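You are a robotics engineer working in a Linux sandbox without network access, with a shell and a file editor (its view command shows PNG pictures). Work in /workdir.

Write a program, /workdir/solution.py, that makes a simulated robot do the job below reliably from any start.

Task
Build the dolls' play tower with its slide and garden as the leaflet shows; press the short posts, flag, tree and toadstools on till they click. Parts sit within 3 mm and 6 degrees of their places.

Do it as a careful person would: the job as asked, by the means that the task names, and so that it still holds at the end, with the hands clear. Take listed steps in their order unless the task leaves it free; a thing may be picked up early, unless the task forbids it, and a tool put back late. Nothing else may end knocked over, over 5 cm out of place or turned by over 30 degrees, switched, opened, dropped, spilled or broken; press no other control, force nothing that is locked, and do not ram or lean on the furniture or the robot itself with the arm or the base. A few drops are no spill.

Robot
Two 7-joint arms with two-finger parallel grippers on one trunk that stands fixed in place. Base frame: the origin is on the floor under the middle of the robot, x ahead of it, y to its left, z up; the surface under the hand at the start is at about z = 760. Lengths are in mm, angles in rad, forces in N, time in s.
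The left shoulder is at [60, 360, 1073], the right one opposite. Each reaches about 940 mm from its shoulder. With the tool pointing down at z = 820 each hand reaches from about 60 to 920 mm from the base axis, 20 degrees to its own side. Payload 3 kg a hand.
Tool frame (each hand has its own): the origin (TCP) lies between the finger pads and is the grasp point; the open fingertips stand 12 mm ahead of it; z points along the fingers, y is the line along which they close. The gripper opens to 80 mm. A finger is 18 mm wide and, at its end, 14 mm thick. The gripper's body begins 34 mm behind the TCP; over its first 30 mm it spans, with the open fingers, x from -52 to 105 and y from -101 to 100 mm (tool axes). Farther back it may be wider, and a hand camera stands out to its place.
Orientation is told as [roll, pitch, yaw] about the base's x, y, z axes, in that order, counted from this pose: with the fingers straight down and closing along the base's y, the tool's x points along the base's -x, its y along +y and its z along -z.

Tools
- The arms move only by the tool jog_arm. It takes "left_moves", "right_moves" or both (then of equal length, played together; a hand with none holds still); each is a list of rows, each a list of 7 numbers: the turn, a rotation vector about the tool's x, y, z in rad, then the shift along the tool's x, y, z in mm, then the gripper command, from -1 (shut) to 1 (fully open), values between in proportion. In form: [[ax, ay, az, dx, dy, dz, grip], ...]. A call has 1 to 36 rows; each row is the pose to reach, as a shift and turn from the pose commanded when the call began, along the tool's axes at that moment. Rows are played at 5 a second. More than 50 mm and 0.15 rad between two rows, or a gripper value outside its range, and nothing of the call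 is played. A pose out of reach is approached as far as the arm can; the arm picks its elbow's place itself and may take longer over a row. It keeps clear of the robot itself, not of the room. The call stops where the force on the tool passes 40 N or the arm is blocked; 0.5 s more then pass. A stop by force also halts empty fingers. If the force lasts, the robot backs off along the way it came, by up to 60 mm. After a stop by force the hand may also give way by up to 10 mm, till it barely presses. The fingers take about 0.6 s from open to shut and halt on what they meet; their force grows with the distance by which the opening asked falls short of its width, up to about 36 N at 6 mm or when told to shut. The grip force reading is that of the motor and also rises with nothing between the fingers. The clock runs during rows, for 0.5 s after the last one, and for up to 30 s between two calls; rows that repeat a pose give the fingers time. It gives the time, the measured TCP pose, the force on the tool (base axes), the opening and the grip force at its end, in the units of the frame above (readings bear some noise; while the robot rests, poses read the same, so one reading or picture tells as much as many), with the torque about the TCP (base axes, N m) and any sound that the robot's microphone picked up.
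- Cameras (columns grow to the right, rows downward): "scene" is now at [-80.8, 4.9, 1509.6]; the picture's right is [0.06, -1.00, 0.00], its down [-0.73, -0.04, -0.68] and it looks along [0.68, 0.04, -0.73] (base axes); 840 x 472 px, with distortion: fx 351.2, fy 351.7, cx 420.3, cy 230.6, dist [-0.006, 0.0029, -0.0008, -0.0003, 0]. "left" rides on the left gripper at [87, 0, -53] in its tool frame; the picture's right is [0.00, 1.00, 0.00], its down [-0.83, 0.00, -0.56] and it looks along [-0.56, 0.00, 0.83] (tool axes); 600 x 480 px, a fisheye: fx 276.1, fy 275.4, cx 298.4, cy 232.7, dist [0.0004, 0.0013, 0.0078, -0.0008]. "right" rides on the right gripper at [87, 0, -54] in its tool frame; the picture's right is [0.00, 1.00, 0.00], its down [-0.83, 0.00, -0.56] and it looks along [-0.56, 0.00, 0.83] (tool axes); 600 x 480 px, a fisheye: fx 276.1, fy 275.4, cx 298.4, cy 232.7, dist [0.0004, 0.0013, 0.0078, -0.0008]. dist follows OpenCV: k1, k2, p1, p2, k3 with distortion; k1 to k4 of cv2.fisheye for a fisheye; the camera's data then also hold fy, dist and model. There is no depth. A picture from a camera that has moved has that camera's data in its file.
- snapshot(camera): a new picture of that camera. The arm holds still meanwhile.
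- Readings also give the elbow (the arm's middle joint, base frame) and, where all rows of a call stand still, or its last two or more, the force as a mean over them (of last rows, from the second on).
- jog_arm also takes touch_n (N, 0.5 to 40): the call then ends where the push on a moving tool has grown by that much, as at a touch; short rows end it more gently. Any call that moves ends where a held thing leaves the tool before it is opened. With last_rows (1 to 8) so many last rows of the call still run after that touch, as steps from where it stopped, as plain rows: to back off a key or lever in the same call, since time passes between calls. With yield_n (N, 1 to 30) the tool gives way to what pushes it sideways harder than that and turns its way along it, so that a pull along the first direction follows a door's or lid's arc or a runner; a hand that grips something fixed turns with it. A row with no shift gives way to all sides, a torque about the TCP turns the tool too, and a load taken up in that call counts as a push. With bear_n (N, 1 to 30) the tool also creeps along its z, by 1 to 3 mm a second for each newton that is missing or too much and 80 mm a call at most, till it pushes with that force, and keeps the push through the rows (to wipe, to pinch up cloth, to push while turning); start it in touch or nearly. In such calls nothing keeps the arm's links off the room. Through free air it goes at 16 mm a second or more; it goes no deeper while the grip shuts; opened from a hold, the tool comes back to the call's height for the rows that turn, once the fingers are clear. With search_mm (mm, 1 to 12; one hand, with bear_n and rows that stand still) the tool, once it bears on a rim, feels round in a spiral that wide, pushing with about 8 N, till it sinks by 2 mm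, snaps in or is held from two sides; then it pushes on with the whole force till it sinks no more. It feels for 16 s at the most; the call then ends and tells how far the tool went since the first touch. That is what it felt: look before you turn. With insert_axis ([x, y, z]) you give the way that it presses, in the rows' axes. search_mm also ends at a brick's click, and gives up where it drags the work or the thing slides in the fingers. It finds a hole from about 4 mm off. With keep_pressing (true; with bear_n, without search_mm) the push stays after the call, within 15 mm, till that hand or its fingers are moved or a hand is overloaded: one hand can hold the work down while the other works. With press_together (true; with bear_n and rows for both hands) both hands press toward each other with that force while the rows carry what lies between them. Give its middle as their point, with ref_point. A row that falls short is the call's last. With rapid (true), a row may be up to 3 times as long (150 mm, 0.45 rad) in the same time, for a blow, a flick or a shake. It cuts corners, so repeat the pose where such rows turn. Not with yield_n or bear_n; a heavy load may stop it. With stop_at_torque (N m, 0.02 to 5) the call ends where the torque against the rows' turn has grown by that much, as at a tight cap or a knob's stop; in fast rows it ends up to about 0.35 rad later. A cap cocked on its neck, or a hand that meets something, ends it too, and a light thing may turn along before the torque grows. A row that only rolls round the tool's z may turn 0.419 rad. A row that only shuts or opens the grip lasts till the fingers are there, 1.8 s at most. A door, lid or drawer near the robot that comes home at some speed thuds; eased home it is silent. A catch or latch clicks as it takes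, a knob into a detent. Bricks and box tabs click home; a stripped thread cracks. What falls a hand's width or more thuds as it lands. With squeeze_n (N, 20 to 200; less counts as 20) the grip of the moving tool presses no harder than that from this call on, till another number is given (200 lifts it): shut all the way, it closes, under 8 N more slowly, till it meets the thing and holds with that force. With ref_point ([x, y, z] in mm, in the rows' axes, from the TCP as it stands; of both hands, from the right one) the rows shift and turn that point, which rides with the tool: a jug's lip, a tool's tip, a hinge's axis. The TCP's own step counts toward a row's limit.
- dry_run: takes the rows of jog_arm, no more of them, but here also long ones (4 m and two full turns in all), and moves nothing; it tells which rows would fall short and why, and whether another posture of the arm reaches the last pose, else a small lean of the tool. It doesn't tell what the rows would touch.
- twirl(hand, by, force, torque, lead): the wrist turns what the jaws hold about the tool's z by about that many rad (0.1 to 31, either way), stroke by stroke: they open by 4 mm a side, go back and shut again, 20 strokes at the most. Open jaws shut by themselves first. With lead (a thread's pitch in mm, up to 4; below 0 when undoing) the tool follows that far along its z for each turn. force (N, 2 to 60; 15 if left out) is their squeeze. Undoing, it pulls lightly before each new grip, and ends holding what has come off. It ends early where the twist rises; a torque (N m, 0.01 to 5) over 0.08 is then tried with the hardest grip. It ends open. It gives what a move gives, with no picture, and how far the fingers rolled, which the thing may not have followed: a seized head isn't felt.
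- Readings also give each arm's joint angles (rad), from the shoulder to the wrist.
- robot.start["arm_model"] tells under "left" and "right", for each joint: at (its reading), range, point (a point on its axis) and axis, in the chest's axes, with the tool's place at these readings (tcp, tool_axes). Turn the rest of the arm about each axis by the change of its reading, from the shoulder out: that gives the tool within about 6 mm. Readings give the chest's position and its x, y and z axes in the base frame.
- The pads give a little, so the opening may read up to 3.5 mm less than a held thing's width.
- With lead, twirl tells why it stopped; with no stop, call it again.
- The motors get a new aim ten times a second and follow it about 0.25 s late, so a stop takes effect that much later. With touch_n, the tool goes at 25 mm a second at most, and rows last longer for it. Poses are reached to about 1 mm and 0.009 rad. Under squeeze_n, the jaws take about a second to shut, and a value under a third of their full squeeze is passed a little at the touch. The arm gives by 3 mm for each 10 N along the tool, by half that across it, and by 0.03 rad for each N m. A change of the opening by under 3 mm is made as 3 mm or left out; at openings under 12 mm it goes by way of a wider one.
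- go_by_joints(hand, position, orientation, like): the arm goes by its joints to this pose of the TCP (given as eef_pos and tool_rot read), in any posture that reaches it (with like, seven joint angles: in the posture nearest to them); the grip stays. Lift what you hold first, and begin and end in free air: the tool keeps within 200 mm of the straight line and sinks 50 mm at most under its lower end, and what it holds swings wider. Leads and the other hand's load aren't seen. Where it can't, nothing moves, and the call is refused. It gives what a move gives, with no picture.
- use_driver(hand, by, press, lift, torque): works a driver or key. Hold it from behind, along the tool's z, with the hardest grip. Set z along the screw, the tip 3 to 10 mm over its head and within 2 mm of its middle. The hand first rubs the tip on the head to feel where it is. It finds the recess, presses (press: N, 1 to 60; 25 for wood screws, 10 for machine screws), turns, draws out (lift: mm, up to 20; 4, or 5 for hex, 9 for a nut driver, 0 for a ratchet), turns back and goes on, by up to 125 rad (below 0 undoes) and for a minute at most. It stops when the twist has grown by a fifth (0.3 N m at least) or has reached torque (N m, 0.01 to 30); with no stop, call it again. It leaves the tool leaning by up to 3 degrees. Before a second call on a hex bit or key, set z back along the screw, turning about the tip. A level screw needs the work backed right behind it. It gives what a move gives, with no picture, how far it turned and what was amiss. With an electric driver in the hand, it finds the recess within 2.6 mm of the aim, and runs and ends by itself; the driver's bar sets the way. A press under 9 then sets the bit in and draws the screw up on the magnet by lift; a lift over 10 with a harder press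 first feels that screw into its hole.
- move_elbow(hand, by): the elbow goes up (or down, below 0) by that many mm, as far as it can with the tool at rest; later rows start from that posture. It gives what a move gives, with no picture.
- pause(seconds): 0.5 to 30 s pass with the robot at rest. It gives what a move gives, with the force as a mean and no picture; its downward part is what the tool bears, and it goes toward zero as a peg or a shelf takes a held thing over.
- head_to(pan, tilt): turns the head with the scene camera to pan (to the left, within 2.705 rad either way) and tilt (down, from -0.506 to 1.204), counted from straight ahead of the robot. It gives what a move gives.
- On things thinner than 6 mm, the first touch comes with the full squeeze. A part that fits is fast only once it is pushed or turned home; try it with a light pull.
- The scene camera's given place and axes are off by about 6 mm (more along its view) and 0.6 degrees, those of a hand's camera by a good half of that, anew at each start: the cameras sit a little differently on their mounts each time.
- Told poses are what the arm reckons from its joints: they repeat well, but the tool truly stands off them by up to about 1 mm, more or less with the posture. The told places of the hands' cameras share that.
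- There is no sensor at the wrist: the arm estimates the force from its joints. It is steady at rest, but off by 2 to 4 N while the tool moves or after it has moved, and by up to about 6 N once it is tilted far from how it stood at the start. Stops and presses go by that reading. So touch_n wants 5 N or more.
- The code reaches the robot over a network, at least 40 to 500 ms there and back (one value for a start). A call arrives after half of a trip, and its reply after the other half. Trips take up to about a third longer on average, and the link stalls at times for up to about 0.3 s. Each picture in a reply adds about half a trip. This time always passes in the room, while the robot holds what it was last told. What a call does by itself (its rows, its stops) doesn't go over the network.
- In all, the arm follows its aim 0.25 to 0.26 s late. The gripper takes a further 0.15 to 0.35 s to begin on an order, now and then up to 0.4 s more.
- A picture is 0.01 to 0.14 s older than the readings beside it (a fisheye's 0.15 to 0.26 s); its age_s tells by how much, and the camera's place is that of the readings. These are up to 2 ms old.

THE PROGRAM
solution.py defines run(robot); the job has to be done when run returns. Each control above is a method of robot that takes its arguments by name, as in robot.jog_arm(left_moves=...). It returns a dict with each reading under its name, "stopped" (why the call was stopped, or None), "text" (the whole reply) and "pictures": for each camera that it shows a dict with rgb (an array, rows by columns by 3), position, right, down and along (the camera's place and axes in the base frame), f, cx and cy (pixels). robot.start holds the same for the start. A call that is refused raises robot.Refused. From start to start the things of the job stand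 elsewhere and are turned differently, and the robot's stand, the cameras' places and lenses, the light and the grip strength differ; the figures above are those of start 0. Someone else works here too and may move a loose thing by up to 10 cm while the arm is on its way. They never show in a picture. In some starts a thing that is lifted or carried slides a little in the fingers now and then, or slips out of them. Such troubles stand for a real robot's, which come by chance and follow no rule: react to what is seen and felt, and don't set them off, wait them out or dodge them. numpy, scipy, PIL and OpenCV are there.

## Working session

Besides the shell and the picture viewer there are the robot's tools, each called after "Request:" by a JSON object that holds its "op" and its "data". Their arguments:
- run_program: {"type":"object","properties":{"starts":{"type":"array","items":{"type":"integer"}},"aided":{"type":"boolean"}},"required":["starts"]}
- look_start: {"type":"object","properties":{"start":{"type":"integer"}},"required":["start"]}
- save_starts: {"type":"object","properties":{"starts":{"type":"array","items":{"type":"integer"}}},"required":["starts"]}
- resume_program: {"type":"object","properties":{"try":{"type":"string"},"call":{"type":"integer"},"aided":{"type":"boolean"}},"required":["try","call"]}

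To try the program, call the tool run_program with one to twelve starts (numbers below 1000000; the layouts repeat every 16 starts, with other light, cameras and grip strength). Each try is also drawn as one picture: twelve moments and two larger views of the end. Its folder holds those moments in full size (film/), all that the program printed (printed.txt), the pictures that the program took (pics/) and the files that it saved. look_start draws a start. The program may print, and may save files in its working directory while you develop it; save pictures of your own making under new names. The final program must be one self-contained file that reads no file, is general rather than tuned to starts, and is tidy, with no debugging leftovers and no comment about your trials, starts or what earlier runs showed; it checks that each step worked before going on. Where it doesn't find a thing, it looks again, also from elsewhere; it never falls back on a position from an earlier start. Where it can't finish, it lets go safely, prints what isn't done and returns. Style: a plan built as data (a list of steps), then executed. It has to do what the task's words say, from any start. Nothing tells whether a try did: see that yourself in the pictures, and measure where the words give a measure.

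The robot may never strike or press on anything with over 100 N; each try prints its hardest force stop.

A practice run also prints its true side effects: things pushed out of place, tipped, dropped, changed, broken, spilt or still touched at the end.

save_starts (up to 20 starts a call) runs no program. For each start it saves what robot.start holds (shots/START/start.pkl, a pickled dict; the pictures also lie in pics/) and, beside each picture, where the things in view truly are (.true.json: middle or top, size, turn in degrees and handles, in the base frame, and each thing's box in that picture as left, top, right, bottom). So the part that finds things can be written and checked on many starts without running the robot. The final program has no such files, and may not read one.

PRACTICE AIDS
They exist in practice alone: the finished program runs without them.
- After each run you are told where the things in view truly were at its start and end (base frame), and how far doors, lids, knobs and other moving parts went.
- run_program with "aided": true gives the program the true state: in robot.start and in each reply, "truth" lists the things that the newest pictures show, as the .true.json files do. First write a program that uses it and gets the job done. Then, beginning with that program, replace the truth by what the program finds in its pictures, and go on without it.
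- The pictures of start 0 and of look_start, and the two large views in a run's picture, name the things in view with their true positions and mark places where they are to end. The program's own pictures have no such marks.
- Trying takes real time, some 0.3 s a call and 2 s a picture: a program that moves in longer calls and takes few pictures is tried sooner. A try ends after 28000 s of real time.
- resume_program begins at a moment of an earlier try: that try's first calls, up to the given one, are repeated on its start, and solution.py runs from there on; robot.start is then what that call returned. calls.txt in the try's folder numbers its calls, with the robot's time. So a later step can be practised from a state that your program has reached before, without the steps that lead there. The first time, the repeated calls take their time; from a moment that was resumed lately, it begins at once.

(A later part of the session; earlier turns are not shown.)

```bash
cd /workdir; wc -l src/*.py dev/rec.py; cat build.sh; cat src/a_geometry.py src/b_models.py
```

```text
   212 src/a_geometry.py
   185 src/b_models.py
   307 src/c_vision.py
   215 src/d_arm.py
   291 src/e_table.py
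   226 src/f_planner.py
   175 src/g_survey.py
   327 src/h_hands.py
   160 src/i_builder.py
    53 dev/rec.py
  2151 total
#!/bin/bash
# build.sh [extra dev files]  -> solution.py
cd /workdir; cat src/[a-z]_*.py "$@" > solution.py; python -m py_compile solution.py && wc -l solution.py
import math
from collections.abc import Callable
from contextlib import suppress
from dataclasses import dataclass, field, replace
from functools import cache, cached_property
from itertools import islice

import cv2
import numpy as np
from scipy import ndimage
from scipy.spatial import ConvexHull, cKDTree
from scipy.spatial.transform import Rotation

# ---------------------------------------------------------------------------
# Poses (4 x 4 matrices, mm)
# ---------------------------------------------------------------------------

UP = np.array([0.0, 0.0, 1.0])
DEG = math.pi / 180
FINGERS_DOWN = np.diag([-1.0, 1.0, -1.0, 1.0])


def shift(x=0.0, y=0.0, z=0.0):
    pose = np.eye(4)
    pose[:3, 3] = x, y, z
    return pose


def turn(x=0.0, y=0.0, z=0.0):
    """The pose that turns by a rotation vector."""
    pose = np.eye(4)
    pose[:3, :3] = cv2.Rodrigues(np.array([x, y, z], float))[0]
    return pose


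def nudge(six):
    return shift(*six[:3]) @ turn(*six[3:])


def inverse(pose):
    back = np.eye(4)
    back[:3, :3] = pose[:3, :3].T
    back[:3, 3] = -pose[:3, :3].T @ pose[:3, 3]
    return back


def apply(pose, points):
    return np.asarray(points, float) @ pose[:3, :3].T + pose[:3, 3]


def rotation_vector(pose):
    return Rotation.from_matrix(pose[:3, :3]).as_rotvec()


def unit(vectors):
    return vectors / (np.linalg.norm(vectors, axis=-1, keepdims=True) + 1e-12)


def heading(pose):
    return math.atan2(pose[1, 0], pose[0, 0])


def lean(pose):
    """The angle between a pose's z axis and the vertical."""
    return math.acos(np.clip(pose[2, 2], -1, 1))


def wrap(angle, period=2 * math.pi):
    return (angle + period / 2) % period - period / 2


def distance(a, b):
    return float(np.linalg.norm(a[:3, 3] - b[:3, 3]))


def angle_between(a, b):
    return float(np.linalg.norm(rotation_vector(inverse(a) @ b)))


def blend(a, b, share):
    """The pose that lies a share of the way from a to b."""
    pose = a @ turn(*rotation_vector(inverse(a) @ b) * share)
    pose[:3, 3] = a[:3, 3] + (b[:3, 3] - a[:3, 3]) * share
    return pose


# ---------------------------------------------------------------------------
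# Shapes: unions of convex pieces
# ---------------------------------------------------------------------------

class Shape:
    """A solid that knows its outline from any eye point and what rays and points meet it."""

    def __init__(self, pieces, spacing=1.5):
        planes, self.first, samples = [], [], []
        for piece in pieces:
            hull = ConvexHull(piece)
            self.first.append(sum(map(len, planes)))
            planes.append(np.unique(hull.equations.round(6), axis=0))
            samples.append(self._edge_samples(hull, spacing))
        self.pieces = pieces
        self.planes = np.vstack(planes).astype(np.float32)
        self.corners = np.vstack(pieces)
        samples = np.vstack(samples)
        samples = samples[self.gap(samples[:, :3]) > -0.05]
        self.points, self.tangents, self.side_a, self.side_b = np.hsplit(samples, 4)
        self.low, self.high = self.corners.min(0), self.corners.max(0)
        self.middle = (self.low + self.high) / 2
        self.radius = np.linalg.norm(self.corners - self.middle, axis=1).max()

    @staticmethod
    def _edge_samples(hull, spacing):
        face, corner = np.nonzero(hull.neighbors > np.arange(len(hull.simplices))[:, None])
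        side_a = hull.equations[face, :3]
        side_b = hull.equations[hull.neighbors[face, corner], :3]
        start = hull.points[hull.simplices[face, (corner + 1) % 3]]
        run = hull.points[hull.simplices[face, (corner + 2) % 3]] - start
        count = np.ceil(np.linalg.norm(run, axis=1) / spacing).astype(int)
        count[(side_a * side_b).sum(1) > 1 - 1e-7] = 0
        edge = np.repeat(np.arange(len(count)), count)
        rank = np.arange(len(edge)) - (np.cumsum(count) - count)[edge] + 0.5
        step = run[edge] / count[edge, None]
        return np.hstack([start[edge] + step * rank[:, None], step, side_a[edge], side_b[edge]])

    @cached_property
    def surface(self):
        """Points all over the surface, about 3 mm apart."""
        points, random = [self.corners, self.points], np.random.default_rng(0)
        for piece in self.pieces:
            faces = piece[ConvexHull(piece).simplices]
            areas = np.linalg.norm(np.cross(faces[:, 1] - faces[:, 0], faces[:, 2] - faces[:, 0]), axis=1) / 2
            faces = np.repeat(faces, (areas / 5).astype(int), axis=0)
            points.append((random.dirichlet((1, 1, 1), len(faces))[..., None] * faces).sum(1))
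        points = np.vstack(points)
        points = points[np.unique((points / 3).round(), axis=0, return_index=True)[1]]
        return points[self.gap(points) > -0.05]

    def gap(self, points):
        """About how far the points are from the solid; below 0 inside."""
        heights = points.astype(np.float32) @ self.planes[:, :3].T + self.planes[:, 3]
        return np.maximum.reduceat(heights, self.first, axis=1).min(1)

    def entry(self, eye, rays):
        """How far from the eye each ray enters the solid; infinite where it misses."""
        slope = rays.astype(np.float32) @ self.planes[:, :3].T
        slope[slope == 0] = 1e-9
        reach = -(self.planes[:, :3] @ eye.astype(np.float32) + self.planes[:, 3]) / slope
        enter = np.maximum.reduceat(np.where(slope < 0, reach, 0), self.first, axis=1)
        leave = np.minimum.reduceat(np.where(slope > 0, reach, np.inf), self.first, axis=1)
        return np.where(enter < leave, enter, np.inf).min(1)

    def outline(self, eye, most=500):
        """Points on the outline, their tangents, and the directions out of it."""
        sight = self.points - eye
        on_rim = np.flatnonzero(((sight * self.side_a).sum(1) > 0) != ((sight * self.side_b).sum(1) > 0))
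        on_rim = on_rim[::len(on_rim) // (3 * most) + 1]
        rays = unit(sight[on_rim])
        outward = unit(np.cross(rays, self.tangents[on_rim]))
        outward *= np.sign((outward * (self.side_a + self.side_b)[on_rim]).sum(1))[:, None]
        free = np.isinf(self.entry(eye, rays + 0.001 * outward))
        free[free] = np.isinf(self.entry(eye, (rays + 0.008 * outward)[free]))
        return self.points[on_rim][free], self.tangents[on_rim][free], outward[free]


def ring(radius, z, x=0.0, y=0.0, sides=24):
    angles = (np.arange(sides) + 0.5) * 2 * math.pi / sides
    return np.column_stack([x + radius * np.cos(angles), y + radius * np.sin(angles), np.full(sides, z)])


def turned(profile, x=0.0, y=0.0, sides=24):
    """A convex piece that is round about z, from (radius, z) pairs."""
    return np.vstack([ring(radius, z, x, y, sides) for radius, z in profile])


def box(xs, ys, zs):
    return np.array([[x, y, z] for x in xs for y in ys for z in zs], float)


def slab(corners, zs):
    """A convex outline in x, y, drawn out along z."""
    return np.array([[x, y, z] for x, y in corners for z in zs], float)


def panel(corners, ys):
    """A convex outline in x, z, drawn out along y."""
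    return np.array([[x, y, z] for x, z in corners for y in ys], float)


def rounded(half_x, half_y, radius):
    """The outline of a rectangle with round corners."""
    arc = np.linspace(0, math.pi / 2, 6)
    return [(sx * (half_x - radius + radius * math.cos(a)), sy * (half_y - radius + radius * math.sin(a)))
            for sx in (-1, 1) for sy in (-1, 1) for a in arc]


def rod(radius, low, high, x=0.0, y=0.0):
    return turned([(radius, low), (radius, high)], x, y)


def both_sides(corners, inner, outer):
    return [panel(corners, (inner, outer)), panel(corners, (-inner, -outer))]


def strip(upper, lower):
    """The four-cornered pieces of the band between two lines of points."""
    return [[upper[k], upper[k + 1], lower[k + 1], lower[k]] for k in range(len(upper) - 1)]


def fourfold(pieces):
    return [apply(turn(z=k * math.pi / 2), piece) for k in range(4) for piece in pieces]


# ---------------------------------------------------------------------------
# The kit (z = 0 at each part's foot)
# ---------------------------------------------------------------------------

@dataclass
class Pinch:
    """A way for the pads to hold a part."""
    point: tuple              # the middle between the pads
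    width: float
    yaws: tuple = (0,)        # degrees about the part's z; at 0 the fingers close along its y
    backs: tuple = (2,)       # how far the TCP may stand back from the point, best first
    cost: float = 0.0
    cant: float = 0.0         # by how many degrees a thin wall swings into line with pads that meet it askew


@dataclass(eq=False)
class Kind:
    """A sort of thing: its shape, its colour and how it can be held."""
    name: str
    colour: str
    pieces: list              # what shows in that colour
    folds: int                # how many turns about z leave it alike; 0 if it is round
    pinches: list = field(default_factory=list)
    body: list = None         # the pieces of the solid, where they differ from those that show
    marks: list = field(default_factory=list)     # (pieces, colour) of patches on it
    raised: float = 0.0       # how far above the tray's floor its holder keeps it
    head: tuple = None        # the height at which the fingertips can press it home, and their opening

    def __post_init__(self):
        spacing = 3 if np.ptp(np.vstack(self.pieces)) > 150 else 1.5
        self.looks = [(Shape(pieces, spacing), colour) for pieces, colour in [(self.pieces, self.colour)] + self.marks]
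        self.solid = Shape(self.body or self.pieces, 3)
        count = self.folds or 24
        self.turns = [turn(z=2 * math.pi * k / count) for k in range(count)]
        foot = self.solid.corners[self.solid.corners[:, 2] < 0.5]
        self.stands = np.ptp(foot[:, :2], axis=0).min() > 12

    @cached_property
    def rests(self):
        """The poses in which it can lie on a level floor."""
        corners, found, faces = self.solid.corners, [], []
        for face in ConvexHull(corners).equations[:, :3]:
            if any(apply(alike, face) @ known > 0.99 for known in faces for alike in self.turns):
                continue
            pose = np.eye(4)
            pose[:3, :3] = Rotation.align_vectors([-UP], [face])[0].as_matrix()
            pose[2, 3] = -apply(pose, corners)[:, 2].min()
            points, (x, y, height) = apply(pose, corners), apply(pose, self.solid.surface.mean(0))
            foot = ConvexHull(points[points[:, 2] < 0.3, :2], qhull_options="QJ")
            if (foot.equations @ [x, y, 1]).max() < -0.1 * height:
                faces.append(face)
                found.append(pose)
        return found


TOWER = shift(-38, 22)
CORNERS = [(-40, -40), (-40, 40), (40, -40), (40, 40)]
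POST_SOCKETS = [(TOWER[0, 3] + x, TOWER[1, 3] + y) for x, y in CORNERS]
TREE_SOCKET = (92, -52)
TOADSTOOL_PINS = [(-84, -60), (-24, -60)]
STONES = [(14, -66), (33, -54), (52, -42)]
TRAY_FLOOR, PLATE_TOP, HOLDER_DEPTH = 4.0, 8.0, 11.0

TRAY = Kind("tray", "sand", [box((-182, 182), (-90, 90), (0, 13))], 2)
TRAY_RIM = Shape([box((-182, 182), (side * 86, side * 90), (12, 13)) for side in (-1, 1)]
                 + [box((side * 178, side * 182), (-90, 90), (12, 13)) for side in (-1, 1)], 3)

LAWN = np.vstack([slab(rounded(130, 85, 14), (0, 7)), slab(rounded(129, 84, 13), (8,))])
PLATE = Kind(
    "plate", "lawn", [LAWN], 1,
    body=([LAWN] + [rod(9.5, 8, 20, *at) for at in POST_SOCKETS + [TREE_SOCKET]] + [rod(3.8, 8, 17.5, *at) for at in TOADSTOOL_PINS]
          + [apply(TOWER, wall) for wall in fourfold([box((23, 25.5), (-25.5, 25.5), (8, 13))])]),
    marks=[([apply(shift(*at) @ turn(z=0.5), rod(1, 8.07, 8.1) * [8, 6, 1]) for at in STONES], "sand")])
PLATE_HOLES = Shape([rod(5.3, 19.2, 19.23, *at) for at in POST_SOCKETS + [TREE_SOCKET]])

SANDPIT = Kind(
    "sandpit", "blue", [box((-22, 22), (-22, 22), (0, 18))], 4,
    [Pinch((x, 0, 13), 44, backs=(7, 9, 10.5), cost=abs(x) / 8) for x in (0, -8, 8)])

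SHORT_POST = Kind(
    "short post", "purple",
    [turned([(3.7, 0), (4.9, 1.3), (4.9, 11.3)]), rod(8, 11.3, 37), rod(7.6, 37, 57), turned([(4.7, 57), (4.7, 78.3), (3.5, 79.5)])],
    0, [Pinch((0, 0, 50), 15.2, backs=(4, 8, 10.5))], raised=1, head=(79.5, 0))

TALL_POST = Kind(
    "tall post", "magenta", [rod(8.5, 0, 17), rod(7.5, 17, 81.5), turned([(4.5, 81.5), (4.5, 88.2), (3.4, 89.4)])],
    0, [Pinch((0, 0, 62), 15, backs=(3, 10.5)), Pinch((0, 0, 70), 15, backs=(3,), cost=0.3)])

DECK = Kind(
    "deck", "yellow",
    fourfold([slab([(max(x, 46.5), y) for x, y in rounded(52, 52, 6) if x > 0], (0, 8.5)), box((16, 39.5), (-35, 35), (0, 8.5)),
              box((39.5, 46.5), (15.5, 34.2), (0, 8.5)), box((39.5, 46.5), (-34.2, -15.5), (0, 8.5))]),
    4, [Pinch((0, 34, 4), 36, yaws=(0, 180), backs=(7, 9.5))], raised=8)

RAILING = Kind(
    "railing", "bright",
    [box((-13.5, 13.5), (-3, 3), (0, 8)), box((-28, 28), (-3, 3), (8, 15)), box((-28, 28), (-3, 3), (29.5, 35))]
    + [panel([(x - 4.5, 15), (x + 4.5, 15), (x + 4.5, 38.5), (x + 2.2, 42.5), (x - 2.2, 42.5), (x - 4.5, 38.5)], (-3, 3))
       for x in (-23.5, -7.9, 7.9, 23.5)],
    2, [Pinch((x, 0, 33), 6, backs=(3, 8, 11), cost=abs(x) / 20, cant=8) for x in (0, -21, 21)]
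    + [Pinch((0, 0, 32), 56, yaws=(90,), backs=(4, 12), cost=8)], raised=1)

ROOF = Kind(
    "roof", "teal",
    [np.vstack([box((-56, 56), (-56, 56), (9, 12.5)), box((-10.5, 10.5), (-10.5, 10.5), (37.5,))]), rod(9.8, 37.5, 51.2),
     turned([(3.8, 51.2), (3.8, 58.5), (2.9, 59.5)])] + [rod(10.2, 0, 9, *at) for at in CORNERS],
    4, [Pinch((0, 0, 45), 20, yaws=range(0, 90, 15), backs=(7.5, 10))])

TRUNK = Kind(
    "trunk", "brown",
    [turned([(3.7, 0), (5, 1.3), (5, 11.2)]), turned([(9.5, 11.2), (7.5, 17.5)]), turned([(7.5, 17.5), (7, 51)]),
     turned([(7, 51), (7.6, 57)]), turned([(3.9, 57), (3.9, 64.7), (3, 65.7)])],
    0, [Pinch((0, 0, 42), 15, backs=(3, 10.5))], raised=1, head=(65.7, 0))

CROWN = Kind(
    "crown", "leaf", [turned([(12, 10), (20, 14.5), (22.8, 19), (22.9, 28.5), (19, 37.3), (10, 46.2)]), rod(8.6, 0, 10)],
    0, [Pinch((0, 0, 24), 45.5, backs=(3, 7))], head=(46.2, 0))

CAP = turned([(14.9, 15.2), (14.9, 22), (11.2, 26), (6.5, 29.3)])
TOADSTOOL = Kind(
    "toadstool", "red", [CAP], 0, [Pinch((0, 0, 19), 29.5, backs=(3, 7))], body=[CAP, rod(8.5, 0, 15.2)], head=(29.3, 0))

FLAG = Kind(
    "flag", "red", [turned([(7.7, 0), (7.7, 15), (2, 17)]), rod(1.8, 17, 41), panel([(0, 27), (22.5, 33), (0, 39)], (-0.7, 0.7))],
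    1, [Pinch((0, 0, 9), 15.4, yaws=(0, 180), backs=(6, 8, 10.5))]
    + [Pinch((0, 0, 9), 15.4, yaws=(by, -by, 180 + by, 180 - by), backs=(6, 8), cost=by / 40) for by in (15, 30)],
    head=(17, 7))

LADDER = Kind(
    "ladder", "teal",
    both_sides([(-23.6, 0), (11, 0), (11, 78.5), (1, 78.5), (-23.6, 8)], 21.3, 24)
    + [box((x, x + 11), (-22, 22), (z - 1.25, z + 1.25)) for x, z in ((-18.6, 16.4), (-12.7, 32.9), (-7, 49.4))]
    + [box((8.5, 27.3), (-24, 24), (65.8, 68.2)), box((20.4, 25), (-14, 14), (58.5, 65.8))],
    1, [Pinch((-2, 0, 58), 48, yaws=(0, 180), backs=(3, 8)), Pinch((-5, 0, 48), 48, yaws=(0, 180), backs=(3, 8), cost=0.5)])
LADDER_TAB = 22.7

SLIDE_WALL = [(-46.6, 78.7), (-35, 74.5), (-24, 66.7), (-8, 51.7), (0, 43.9), (10, 34.8), (20, 27.3), (30, 21.5), (45, 16.5), (63, 13.5)]
SLIDE_BED = [(-46.6, 65.3), (-35, 61.1), (-24, 53.7), (-8, 39.1), (0, 31), (10, 21.7), (20, 13.7), (30, 8), (45, 2.5), (63, 0)]
SLIDE = Kind(
    "slide", "pink",
    [piece for part in strip(SLIDE_WALL, SLIDE_BED) for piece in both_sides(part, 22.5, 25)]
    + [panel(part, (-22.5, 22.5)) for part in strip([(x, z + 2.8) for x, z in SLIDE_BED], SLIDE_BED)]
    + both_sides([(-46.6, 0), (-24, 0), (-33, 34), (-46.6, 34)], 22.5, 25)
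    + both_sides([(-46.6, 34), (-33, 34), (-30, 58), (-46.6, 66)], 22.5, 25)
    + [box((-63.8, -46.6), (-25, 25), (65.6, 68)), box((-61.8, -57), (-14, 14), (58, 65.6))],
    1, [Pinch((-28, 0, 63), 50, yaws=(0, 180), backs=(2, 6))]
    + [Pinch((-34, y, 69), 2.5, yaws=(0, 180), backs=(9, 11), cost=3, cant=13) for y in (-23.75, 23.75)])
SLIDE_TAB = -59.4

KIT = [(ROOF, 1), (DECK, 1), (SLIDE, 1), (LADDER, 1), (CROWN, 1), (SANDPIT, 1), (SHORT_POST, 4), (TALL_POST, 4),
       (TOADSTOOL, 2), (TRUNK, 1), (FLAG, 1), (RAILING, 2)]


# ---------------------------------------------------------------------------
# The plan: the leaflet's steps in their order
# ---------------------------------------------------------------------------

@dataclass(eq=False)
class Step:
    """One part goes to its seat, straight down."""
    name: str
    kind: Kind
    seat: np.ndarray          # in the plate's frame
    travel: float             # from where it first overlaps what takes it down to the seat
    host: Kind = None         # the parts that take it, if not the plate
    clicks: bool = False


SLOT = 43.0
PLAN = [
    Step("sandpit", SANDPIT, TOWER @ shift(z=8), 5),
    *[Step(f"short post {k + 1}", SHORT_POST, shift(*at, 8.6), 11.5, clicks=True) for k, at in enumerate(POST_SOCKETS)],
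    Step("deck", DECK, TOWER @ shift(z=65.6), 22.5, SHORT_POST),
    Step("ladder", LADDER, TOWER @ shift(-SLOT - LADDER_TAB, 0, 8.2), 7.5, DECK),
    Step("slide", SLIDE, TOWER @ shift(SLOT - SLIDE_TAB, 0, 8.2), 8, DECK),
    *[Step(f"railing {k + 1}", RAILING, TOWER @ shift(0, y, 66), 8, DECK) for k, y in enumerate((-SLOT, SLOT))],
    *[Step(f"tall post {k + 1}", TALL_POST, shift(*at, 74), 14, SHORT_POST) for k, at in enumerate(POST_SOCKETS)],
    Step("roof", ROOF, TOWER @ shift(z=155.6), 8, TALL_POST),
    Step("trunk", TRUNK, shift(*TREE_SOCKET, 8.7), 11.5, clicks=True),
    Step("flag", FLAG, TOWER @ shift(z=206.8), 8.5, ROOF, clicks=True),
    *[Step(f"toadstool {k + 1}", TOADSTOOL, shift(*at, 8), 9.5, clicks=True) for k, at in enumerate(TOADSTOOL_PINS)],
    Step("crown", CROWN, shift(*TREE_SOCKET, 65.7), 9, TRUNK, clicks=True),
]
```

```bash
cd /workdir; cat src/c_vision.py
```

```text
# ---------------------------------------------------------------------------
# Pictures and fitting outlines to them
# ---------------------------------------------------------------------------

# Each colour's ranges of hue (degrees) and saturation.
COLOURS = {
    "red": [(-10, 13, 0.45, 2), (-5, 8, 0.3, 2)], "brown": [(13, 30, 0.3, 0.74), (13, 48, 0.46, 0.72)],
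    "yellow": [(32, 60, 0.6, 2)], "sand": [(18, 62, 0.14, 2)], "lawn": [(71, 115, 0.3, 2)], "leaf": [(99, 150, 0.23, 2)],
    "teal": [(160, 204, 0.28, 2)], "blue": [(200, 236, 0.3, 2)], "purple": [(244, 294, 0.2, 2)],
    "magenta": [(298, 344, 0.26, 2)], "pink": [(-32, 14, 0.16, 0.56)],
}


def ramp(values, middle, width):
    return np.clip((values - middle) / width + 0.5, 0, 1)


def told_pose(picture):
    """The camera's pose as the robot tells it."""
    left, _, right = np.linalg.svd(np.array([picture["right"], picture["down"], picture["along"]], float).T)
    pose = shift(*picture["position"])
    pose[:3, :3] = left @ right
    return pose


def white_balance(picture):
    """The gains that make the white palm at the picture's foot look white."""
    palm = np.median(np.asarray(picture["rgb"])[-40:-10, 200:-200, :3].reshape(-1, 3), axis=0) + 1
    return (palm.mean() / palm).astype(np.float32)


class View:
    """A hand camera's picture with its lens, its pose, and how likely each pixel has a colour."""

    def __init__(self, picture, arm):
        self.arm, self.told = arm, told_pose(picture)
        self.focal = np.array([picture["f"], picture.get("fy", picture["f"])], float)
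        self.centre = np.array([picture["cx"], picture["cy"]], float)
        self.dist = np.array(picture.get("dist", np.zeros(4)), float)
        rgb = np.asarray(picture["rgb"], np.float32)[..., :3] / 255
        self.size = np.array(rgb.shape[1::-1])
        self.rgb = rgb * arm.white_balance
        self.hsv = cv2.cvtColor(cv2.GaussianBlur(self.rgb, (0, 0), 0.7), cv2.COLOR_RGB2HSV)
        self.maps = {}

    @property
    def pose(self):
        return self.told @ self.arm.mount

    def _bend(self, angle):
        square = angle * angle
        k = self.dist
        return 1 + square * (k[0] + square * (k[1] + square * (k[2] + square * k[3])))

    def pixels(self, points):
        """Where points in the camera's frame show."""
        off = np.hypot(points[..., :1], points[..., 1:2]) + 1e-9
        angle = np.arctan2(off, points[..., 2:])
        return points[..., :2] / off * angle * self._bend(np.minimum(angle, 1.3)) * self.focal + self.centre

    def rays(self, pixels):
        """The directions in the camera's frame that show at these pixels."""
        flat = (pixels - self.centre) / self.focal
        bent = np.linalg.norm(flat, axis=-1, keepdims=True) + 1e-9
        angle = bent
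        for _ in range(5):
            angle = bent / self._bend(angle)
        return np.concatenate([flat / bent * np.sin(angle), np.cos(angle)], -1)

    def shows(self, pixels, margin=4):
        inside = ((pixels > margin) & (pixels < self.size - 1 - margin)).all(-1)
        return inside & (np.linalg.norm((pixels - self.centre) / self.focal, axis=-1) < 1.05)

    @cached_property
    def open_part(self):
        """1 where the picture shows the room, 0 outside the lens's circle and on the hand."""
        pixels = np.mgrid[:self.size[1]:4, :self.size[0]:4][::-1].transpose(1, 2, 0) + 1.5
        camera = inverse(self.tool) @ self.pose
        free = np.isinf(self.hand.entry(camera[:3, 3], self.rays(pixels.reshape(-1, 2)) @ camera[:3, :3].T))
        free = free.reshape(pixels.shape[:2]) & self.shows(pixels)
        return cv2.resize(free.astype(np.float32), tuple(map(int, self.size)))

    def likely(self, colour):
        if colour not in self.maps:
            hue, saturation, value = cv2.split(self.hsv)
            if colour in COLOURS:
                chance = ramp(value, 0.08, 0.06) * np.maximum.reduce([
                    ramp(-np.abs(wrap(hue - (first + last) / 2, 360)), (first - last) / 2, 6)
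                    * ramp(saturation, least, 0.1) * ramp(-saturation, -most, 0.1) for first, last, least, most in COLOURS[colour]])
            elif colour == "white":
                chance = ramp(-saturation, -0.19, 0.1) * ramp(value, 0.28, 0.1)
            elif colour == "bright":
                palest = np.clip(0.75 * cv2.blur(saturation, (41, 41)), 0.19, 0.28)
                white = ramp(palest - saturation, 0, 0.08) * ramp(value, 0.22, 0.1)
                nearby = cv2.blur(value * white, (9, 9)) / (cv2.blur(white, (9, 9)) + 1e-3)
                chance = white * ramp(value / (nearby + 1e-3), 0.89, 0.12)
            else:
                chance = ramp(-value / (cv2.blur(value, (41, 41)) + 1e-3), -0.55, 0.3)
            self.maps[colour] = chance.astype(np.float32)
        return self.maps[colour]


def sample(image, pixels):
    """The image's values at a two-dimensional array of pixels."""
    return cv2.remap(image, pixels.astype(np.float32), None, cv2.INTER_LINEAR)


@dataclass
class Edges:
    """Outline points of a model and the picture's edges that were found beside them."""
    points: np.ndarray
    normals: np.ndarray
    weights: np.ndarray
    focal: float
    sought: float = 0.0       # the length of the outline in view
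    filled: float = 0.0       # of that, with the colour on its inside
    blind: float = 0.0        # of that, with the colour on both sides

    def misses(self, pose):
        """By how many pixels the points miss their edges, with the model at this pose in the camera's frame."""
        return (unit(apply(pose, self.points)) * self.normals).sum(1) * self.focal


def find_edges(view, shape, colour, pose, reach, blockers=()):
    """Seeks the rim of a colour within reach (pixels) of the outline of a shape at a pose in the camera's frame."""
    points, tangents, outward = shape.outline(inverse(pose)[:3, 3])
    seen = apply(pose, points)
    tangents, outward = tangents @ pose[:3, :3].T, outward @ pose[:3, :3].T
    depth, rays = np.linalg.norm(seen, axis=1), unit(seen)
    pixels = view.pixels(seen)
    keep = view.shows(pixels)
    for other, other_pose in blockers:
        back = inverse(other_pose)
        for side in (-0.008, 0.008):
            keep[keep] = other.entry(back[:3, 3], (rays + side * outward)[keep] @ back[:3, :3].T) > depth[keep] - 1
    if not keep.any():
        return Edges(np.zeros((0, 3)), np.zeros((0, 3)), np.zeros(0), view.focal[0])
    points, tangents, outward, depth, rays, pixels = (a[keep] for a in (points, tangents, outward, depth, rays, pixels))
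    lengths = np.minimum(np.linalg.norm(np.cross(rays, tangents), axis=1) / depth * view.focal[0], 3)
    across = unit(view.pixels(rays + 0.002 * outward) - pixels)

    pad = 9
    offsets = np.arange(-int(2 * reach) - pad, int(2 * reach) + pad + 1) / 2
    lines = pixels[:, None] + across[:, None] * offsets[:, None]
    likely = sample(view.likely(colour), lines)
    summed = np.cumsum(likely, axis=1)
    spots = np.arange(pad, len(offsets) - pad)
    drop = (summed[:, spots - 1] - summed[:, spots - 5] - summed[:, spots + 4] + summed[:, spots]) / 4
    best = np.argmax(drop * (1 - 0.4 * (offsets[spots] / reach) ** 2), axis=1)
    row = np.arange(len(points))
    found = drop[row, best] > 0.35
    spot = spots[best]

    colours = sample(view.rgb, lines)[row[:, None], spot[:, None] + np.arange(-7, 8)]
    contrast = unit(colours[:, 2:5].mean(1) - colours[:, 10:13].mean(1))
    profile = (colours * contrast[:, None]).sum(2)
    slope = profile[:, :-4] + profile[:, 1:-3] - profile[:, 3:-1] - profile[:, 4:]
    peak = np.argmax(slope[:, 1:-1], axis=1) + 1
    before, at, after = (slope[row, peak + k] for k in (-1, 0, 1))
    found &= (at >= before) & (at >= after) & (at > 0.02)
    fine = 0.5 * (before - after) / np.minimum(before - 2 * at + after, -1e-6)
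    offset = offsets[spot] + (peak - 5 + np.clip(fine, -1, 1)) / 2

    normals = unit(np.cross(view.rays(pixels + across * offset[:, None]), tangents))
    normals *= np.sign((normals * outward).sum(1))[:, None]
    filled = likely[:, (offsets > -3.2) & (offsets < -0.7)].max(1) > 0.5
    blind = ~found & (likely[:, np.abs(offsets) < 2.7].min(1) > 0.5)
    return Edges(points[found], normals[found], lengths[found], view.focal[0], lengths.sum(), lengths @ filled, lengths @ blind)


@dataclass
class Fit:
    values: np.ndarray
    matched: float            # the length of the outline that lies on an edge
    sought: float             # the length of the outline in view
    share: float              # the matched part of the outline, leaving out where no edge could show
    filled: float             # the part of the outline with the colour on its inside
    against: Callable         # gives, for other values, the matched length that they would clearly miss

    @property
    def good(self):
        return self.share > 0.45 and self.filled > 0.6

    @property
    def sure(self):
        return self.share > 0.65 and self.filled > 0.78

    @property
    def score(self):
        return self.matched * self.share * self.filled


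def fit(sights, poses_at, sigmas, reaches=(8, 4, 2), start=None, swell=0.25):
    """Finds the values that lay outlines best on the pictures' edges.

    sights lists (view, shape, colour, blockers); poses_at(values) gives each sight's pose in its camera's
    frame; sigmas tell how far from 0 each value is expected, and swell by how many pixels the whole outline
    may look larger or smaller than it is.
    """
    sigmas = np.append(sigmas, swell)
    values = np.zeros(len(sigmas)) if start is None else np.append(start, 0.0)
    for reach in reaches:
        edges = [find_edges(view, shape, colour, pose, reach, blockers)
                 for (view, shape, colour, blockers), pose in zip(sights, poses_at(values[:-1]))]
        lengths = np.concatenate([e.weights for e in edges])

        def misses(at):
            return np.concatenate([e.misses(pose) for e, pose in zip(edges, poses_at(at[:-1]))]) + at[-1]

        now = misses(values)
        slopes = np.column_stack([(misses(values + 1e-5 * step) - now) / 1e-5 for step in np.eye(len(values))])
        change = np.zeros(len(values))
        for scale in np.geomspace(reach / 1.5, max(reach / 5, 0.4), 6):
            weights = 0.3 * lengths / (1 + ((now + slopes @ change) / scale) ** 2) ** 2
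            stiffness = slopes.T @ (slopes * weights[:, None]) + np.diag(sigmas ** -2)
            change = -np.linalg.solve(stiffness, slopes.T @ (weights * now) + values / sigmas ** 2)
        values = values + change
    on_edge = lengths * (np.abs(misses(values)) < 1.2)
    sought, filled, blind = np.sum([(e.sought, e.filled, e.blind) for e in edges], axis=0)
    return Fit(values[:-1], on_edge.sum(), sought, on_edge.sum() / max(sought - blind, 0.6 * sought, 1), filled / max(sought, 1),
               lambda other: on_edge @ (np.abs(misses(np.append(other, values[-1]))) > 3))


def level_grid(step):
    """Points at z = 0 all over the part of the table that the arms may reach."""
    return np.stack(np.meshgrid(np.arange(250, 1050, step), np.arange(-700, 700, step), 0.0, indexing="ij"), -1)[:, :, 0]


def flat_guesses(views, kind, floor):
    """Lists (score, pose) where a large flat rectangle of the kind's colour may lie."""
    step, half = 5.0, kind.looks[0][0].high
    cells = level_grid(step) + UP * (floor + half[2])
    votes, voters = 0, 0.2
    for view in views:
        pixels = view.pixels(apply(inverse(view.pose), cells))
        shown = sample(view.open_part, pixels)
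        votes, voters = votes + sample(view.likely(kind.colour), pixels) * shown, voters + shown
    span = np.arange(-46, 47) * step
    window = np.stack(np.meshgrid(span, span, 0.0, indexing="ij"), -1)[:, :, 0]
    yaws = np.arange(0, math.pi, 3 * DEG)
    scores = []
    for yaw in yaws:
        outside = (np.abs(apply(turn(z=-yaw), window)[..., :2]) - half[:2]).max(-1)
        within, band = outside < 0, (outside > 3) & (outside < 18)
        scores.append(cv2.filter2D(votes / voters, -1, within / within.sum() - band / band.sum(), borderType=cv2.BORDER_CONSTANT))
    best, best_yaw = np.max(scores, axis=0), yaws[np.argmax(scores, axis=0)]
    peaks = np.argwhere((best == cv2.dilate(best, np.ones((25, 25), np.uint8))) & (best > 0.15))
    return [(float(best[i, j]), shift(*cells[i, j, :2], floor) @ turn(z=best_yaw[i, j] + flip))
            for i, j in peaks for flip in (0, math.pi)[:2 // kind.folds]]


def likely_cells(views, kind, cells, step):
    """Marks the cells of a level grid where the views show a patch of the kind's colour that is not too large."""
    radius = kind.solid.radius / step
    near, large = (np.ones((2 * int(size * radius) + 1,) * 2, np.uint8) for size in (0.45, 1.1))
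    votes, voters = 0, 0
    for view in views:
        pixels = view.pixels(apply(inverse(view.pose), cells))
        shown = sample(view.open_part, pixels)
        patch = (sample(view.likely(kind.colour), pixels) * shown > 0.5).astype(np.uint8)
        votes = votes + cv2.dilate(cv2.morphologyEx(patch, cv2.MORPH_TOPHAT, large), near) * shown
        voters = voters + shown
    return votes > np.maximum(0.6 * voters, 0.5)


def outline_scores(views, kind, pose, offsets, width):
    """How well the kind's outline parts its colour from the rest, at a pose shifted by each of the offsets."""
    shape = kind.looks[0][0]
    total, weight = 0, 0.3
    for view in views:
        in_camera = inverse(view.pose) @ pose
        shifts = offsets @ view.pose[:3, :3]
        middles = apply(in_camera, shape.middle) + shifts
        shown = sample(view.open_part, view.pixels(middles)[None])[0]
        points, _, outward = shape.outline(inverse(in_camera)[:3, 3], 30)
        if not shown.any() or not len(points):
            continue
        aside = outward * max(width, 1.5 * np.linalg.norm(middles[0]) / view.focal[0])
        pixels = view.pixels((apply(in_camera, np.vstack([points - aside, points + aside])) + shifts[:, None]).astype(np.float32))
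        inner, outer = np.hsplit(sample(view.likely(kind.colour), pixels), 2)
        open_part = sample(view.open_part, pixels[:, len(points):])
        total = total + ((inner - outer) * open_part).mean(1) * shown
        weight = weight + open_part.mean(1) * shown
    return total / weight + np.zeros(len(offsets))


def guesses(views, kind, rest, floor, allowed):
    """Lists (score, pose) where the kind may lie in a resting pose; floor and allowed are functions of points."""
    middle = apply(rest, kind.looks[0][0].middle)
    step = float(np.clip(kind.solid.radius / 16, 2.5, 8))
    cells = level_grid(step)
    cells[..., 2] = floor(cells) + middle[2]
    cells = cells[likely_cells(views, kind, cells, step) & allowed(cells)]
    folds = kind.folds if lean(rest) < 0.1 else 1
    yaws = np.arange(0, 2 * math.pi / folds, min(1.8 * step / kind.solid.radius, 0.3)) if folds else [0.0]
    tiles = np.unique(cells[:, :2] // (14 * step), axis=0, return_inverse=True)[1].ravel()
    found = []
    for tile in np.unique(tiles):
        spots = cells[tiles == tile]
        for yaw in yaws:
            pose = shift(*spots.mean(0)) @ turn(z=yaw) @ shift(*-middle) @ rest
            offsets = spots - spots.mean(0)
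            scores = outline_scores(views, kind, pose, offsets, step)
            found.append((float(scores.max()), shift(*offsets[scores.argmax()]) @ pose))
    return found
```

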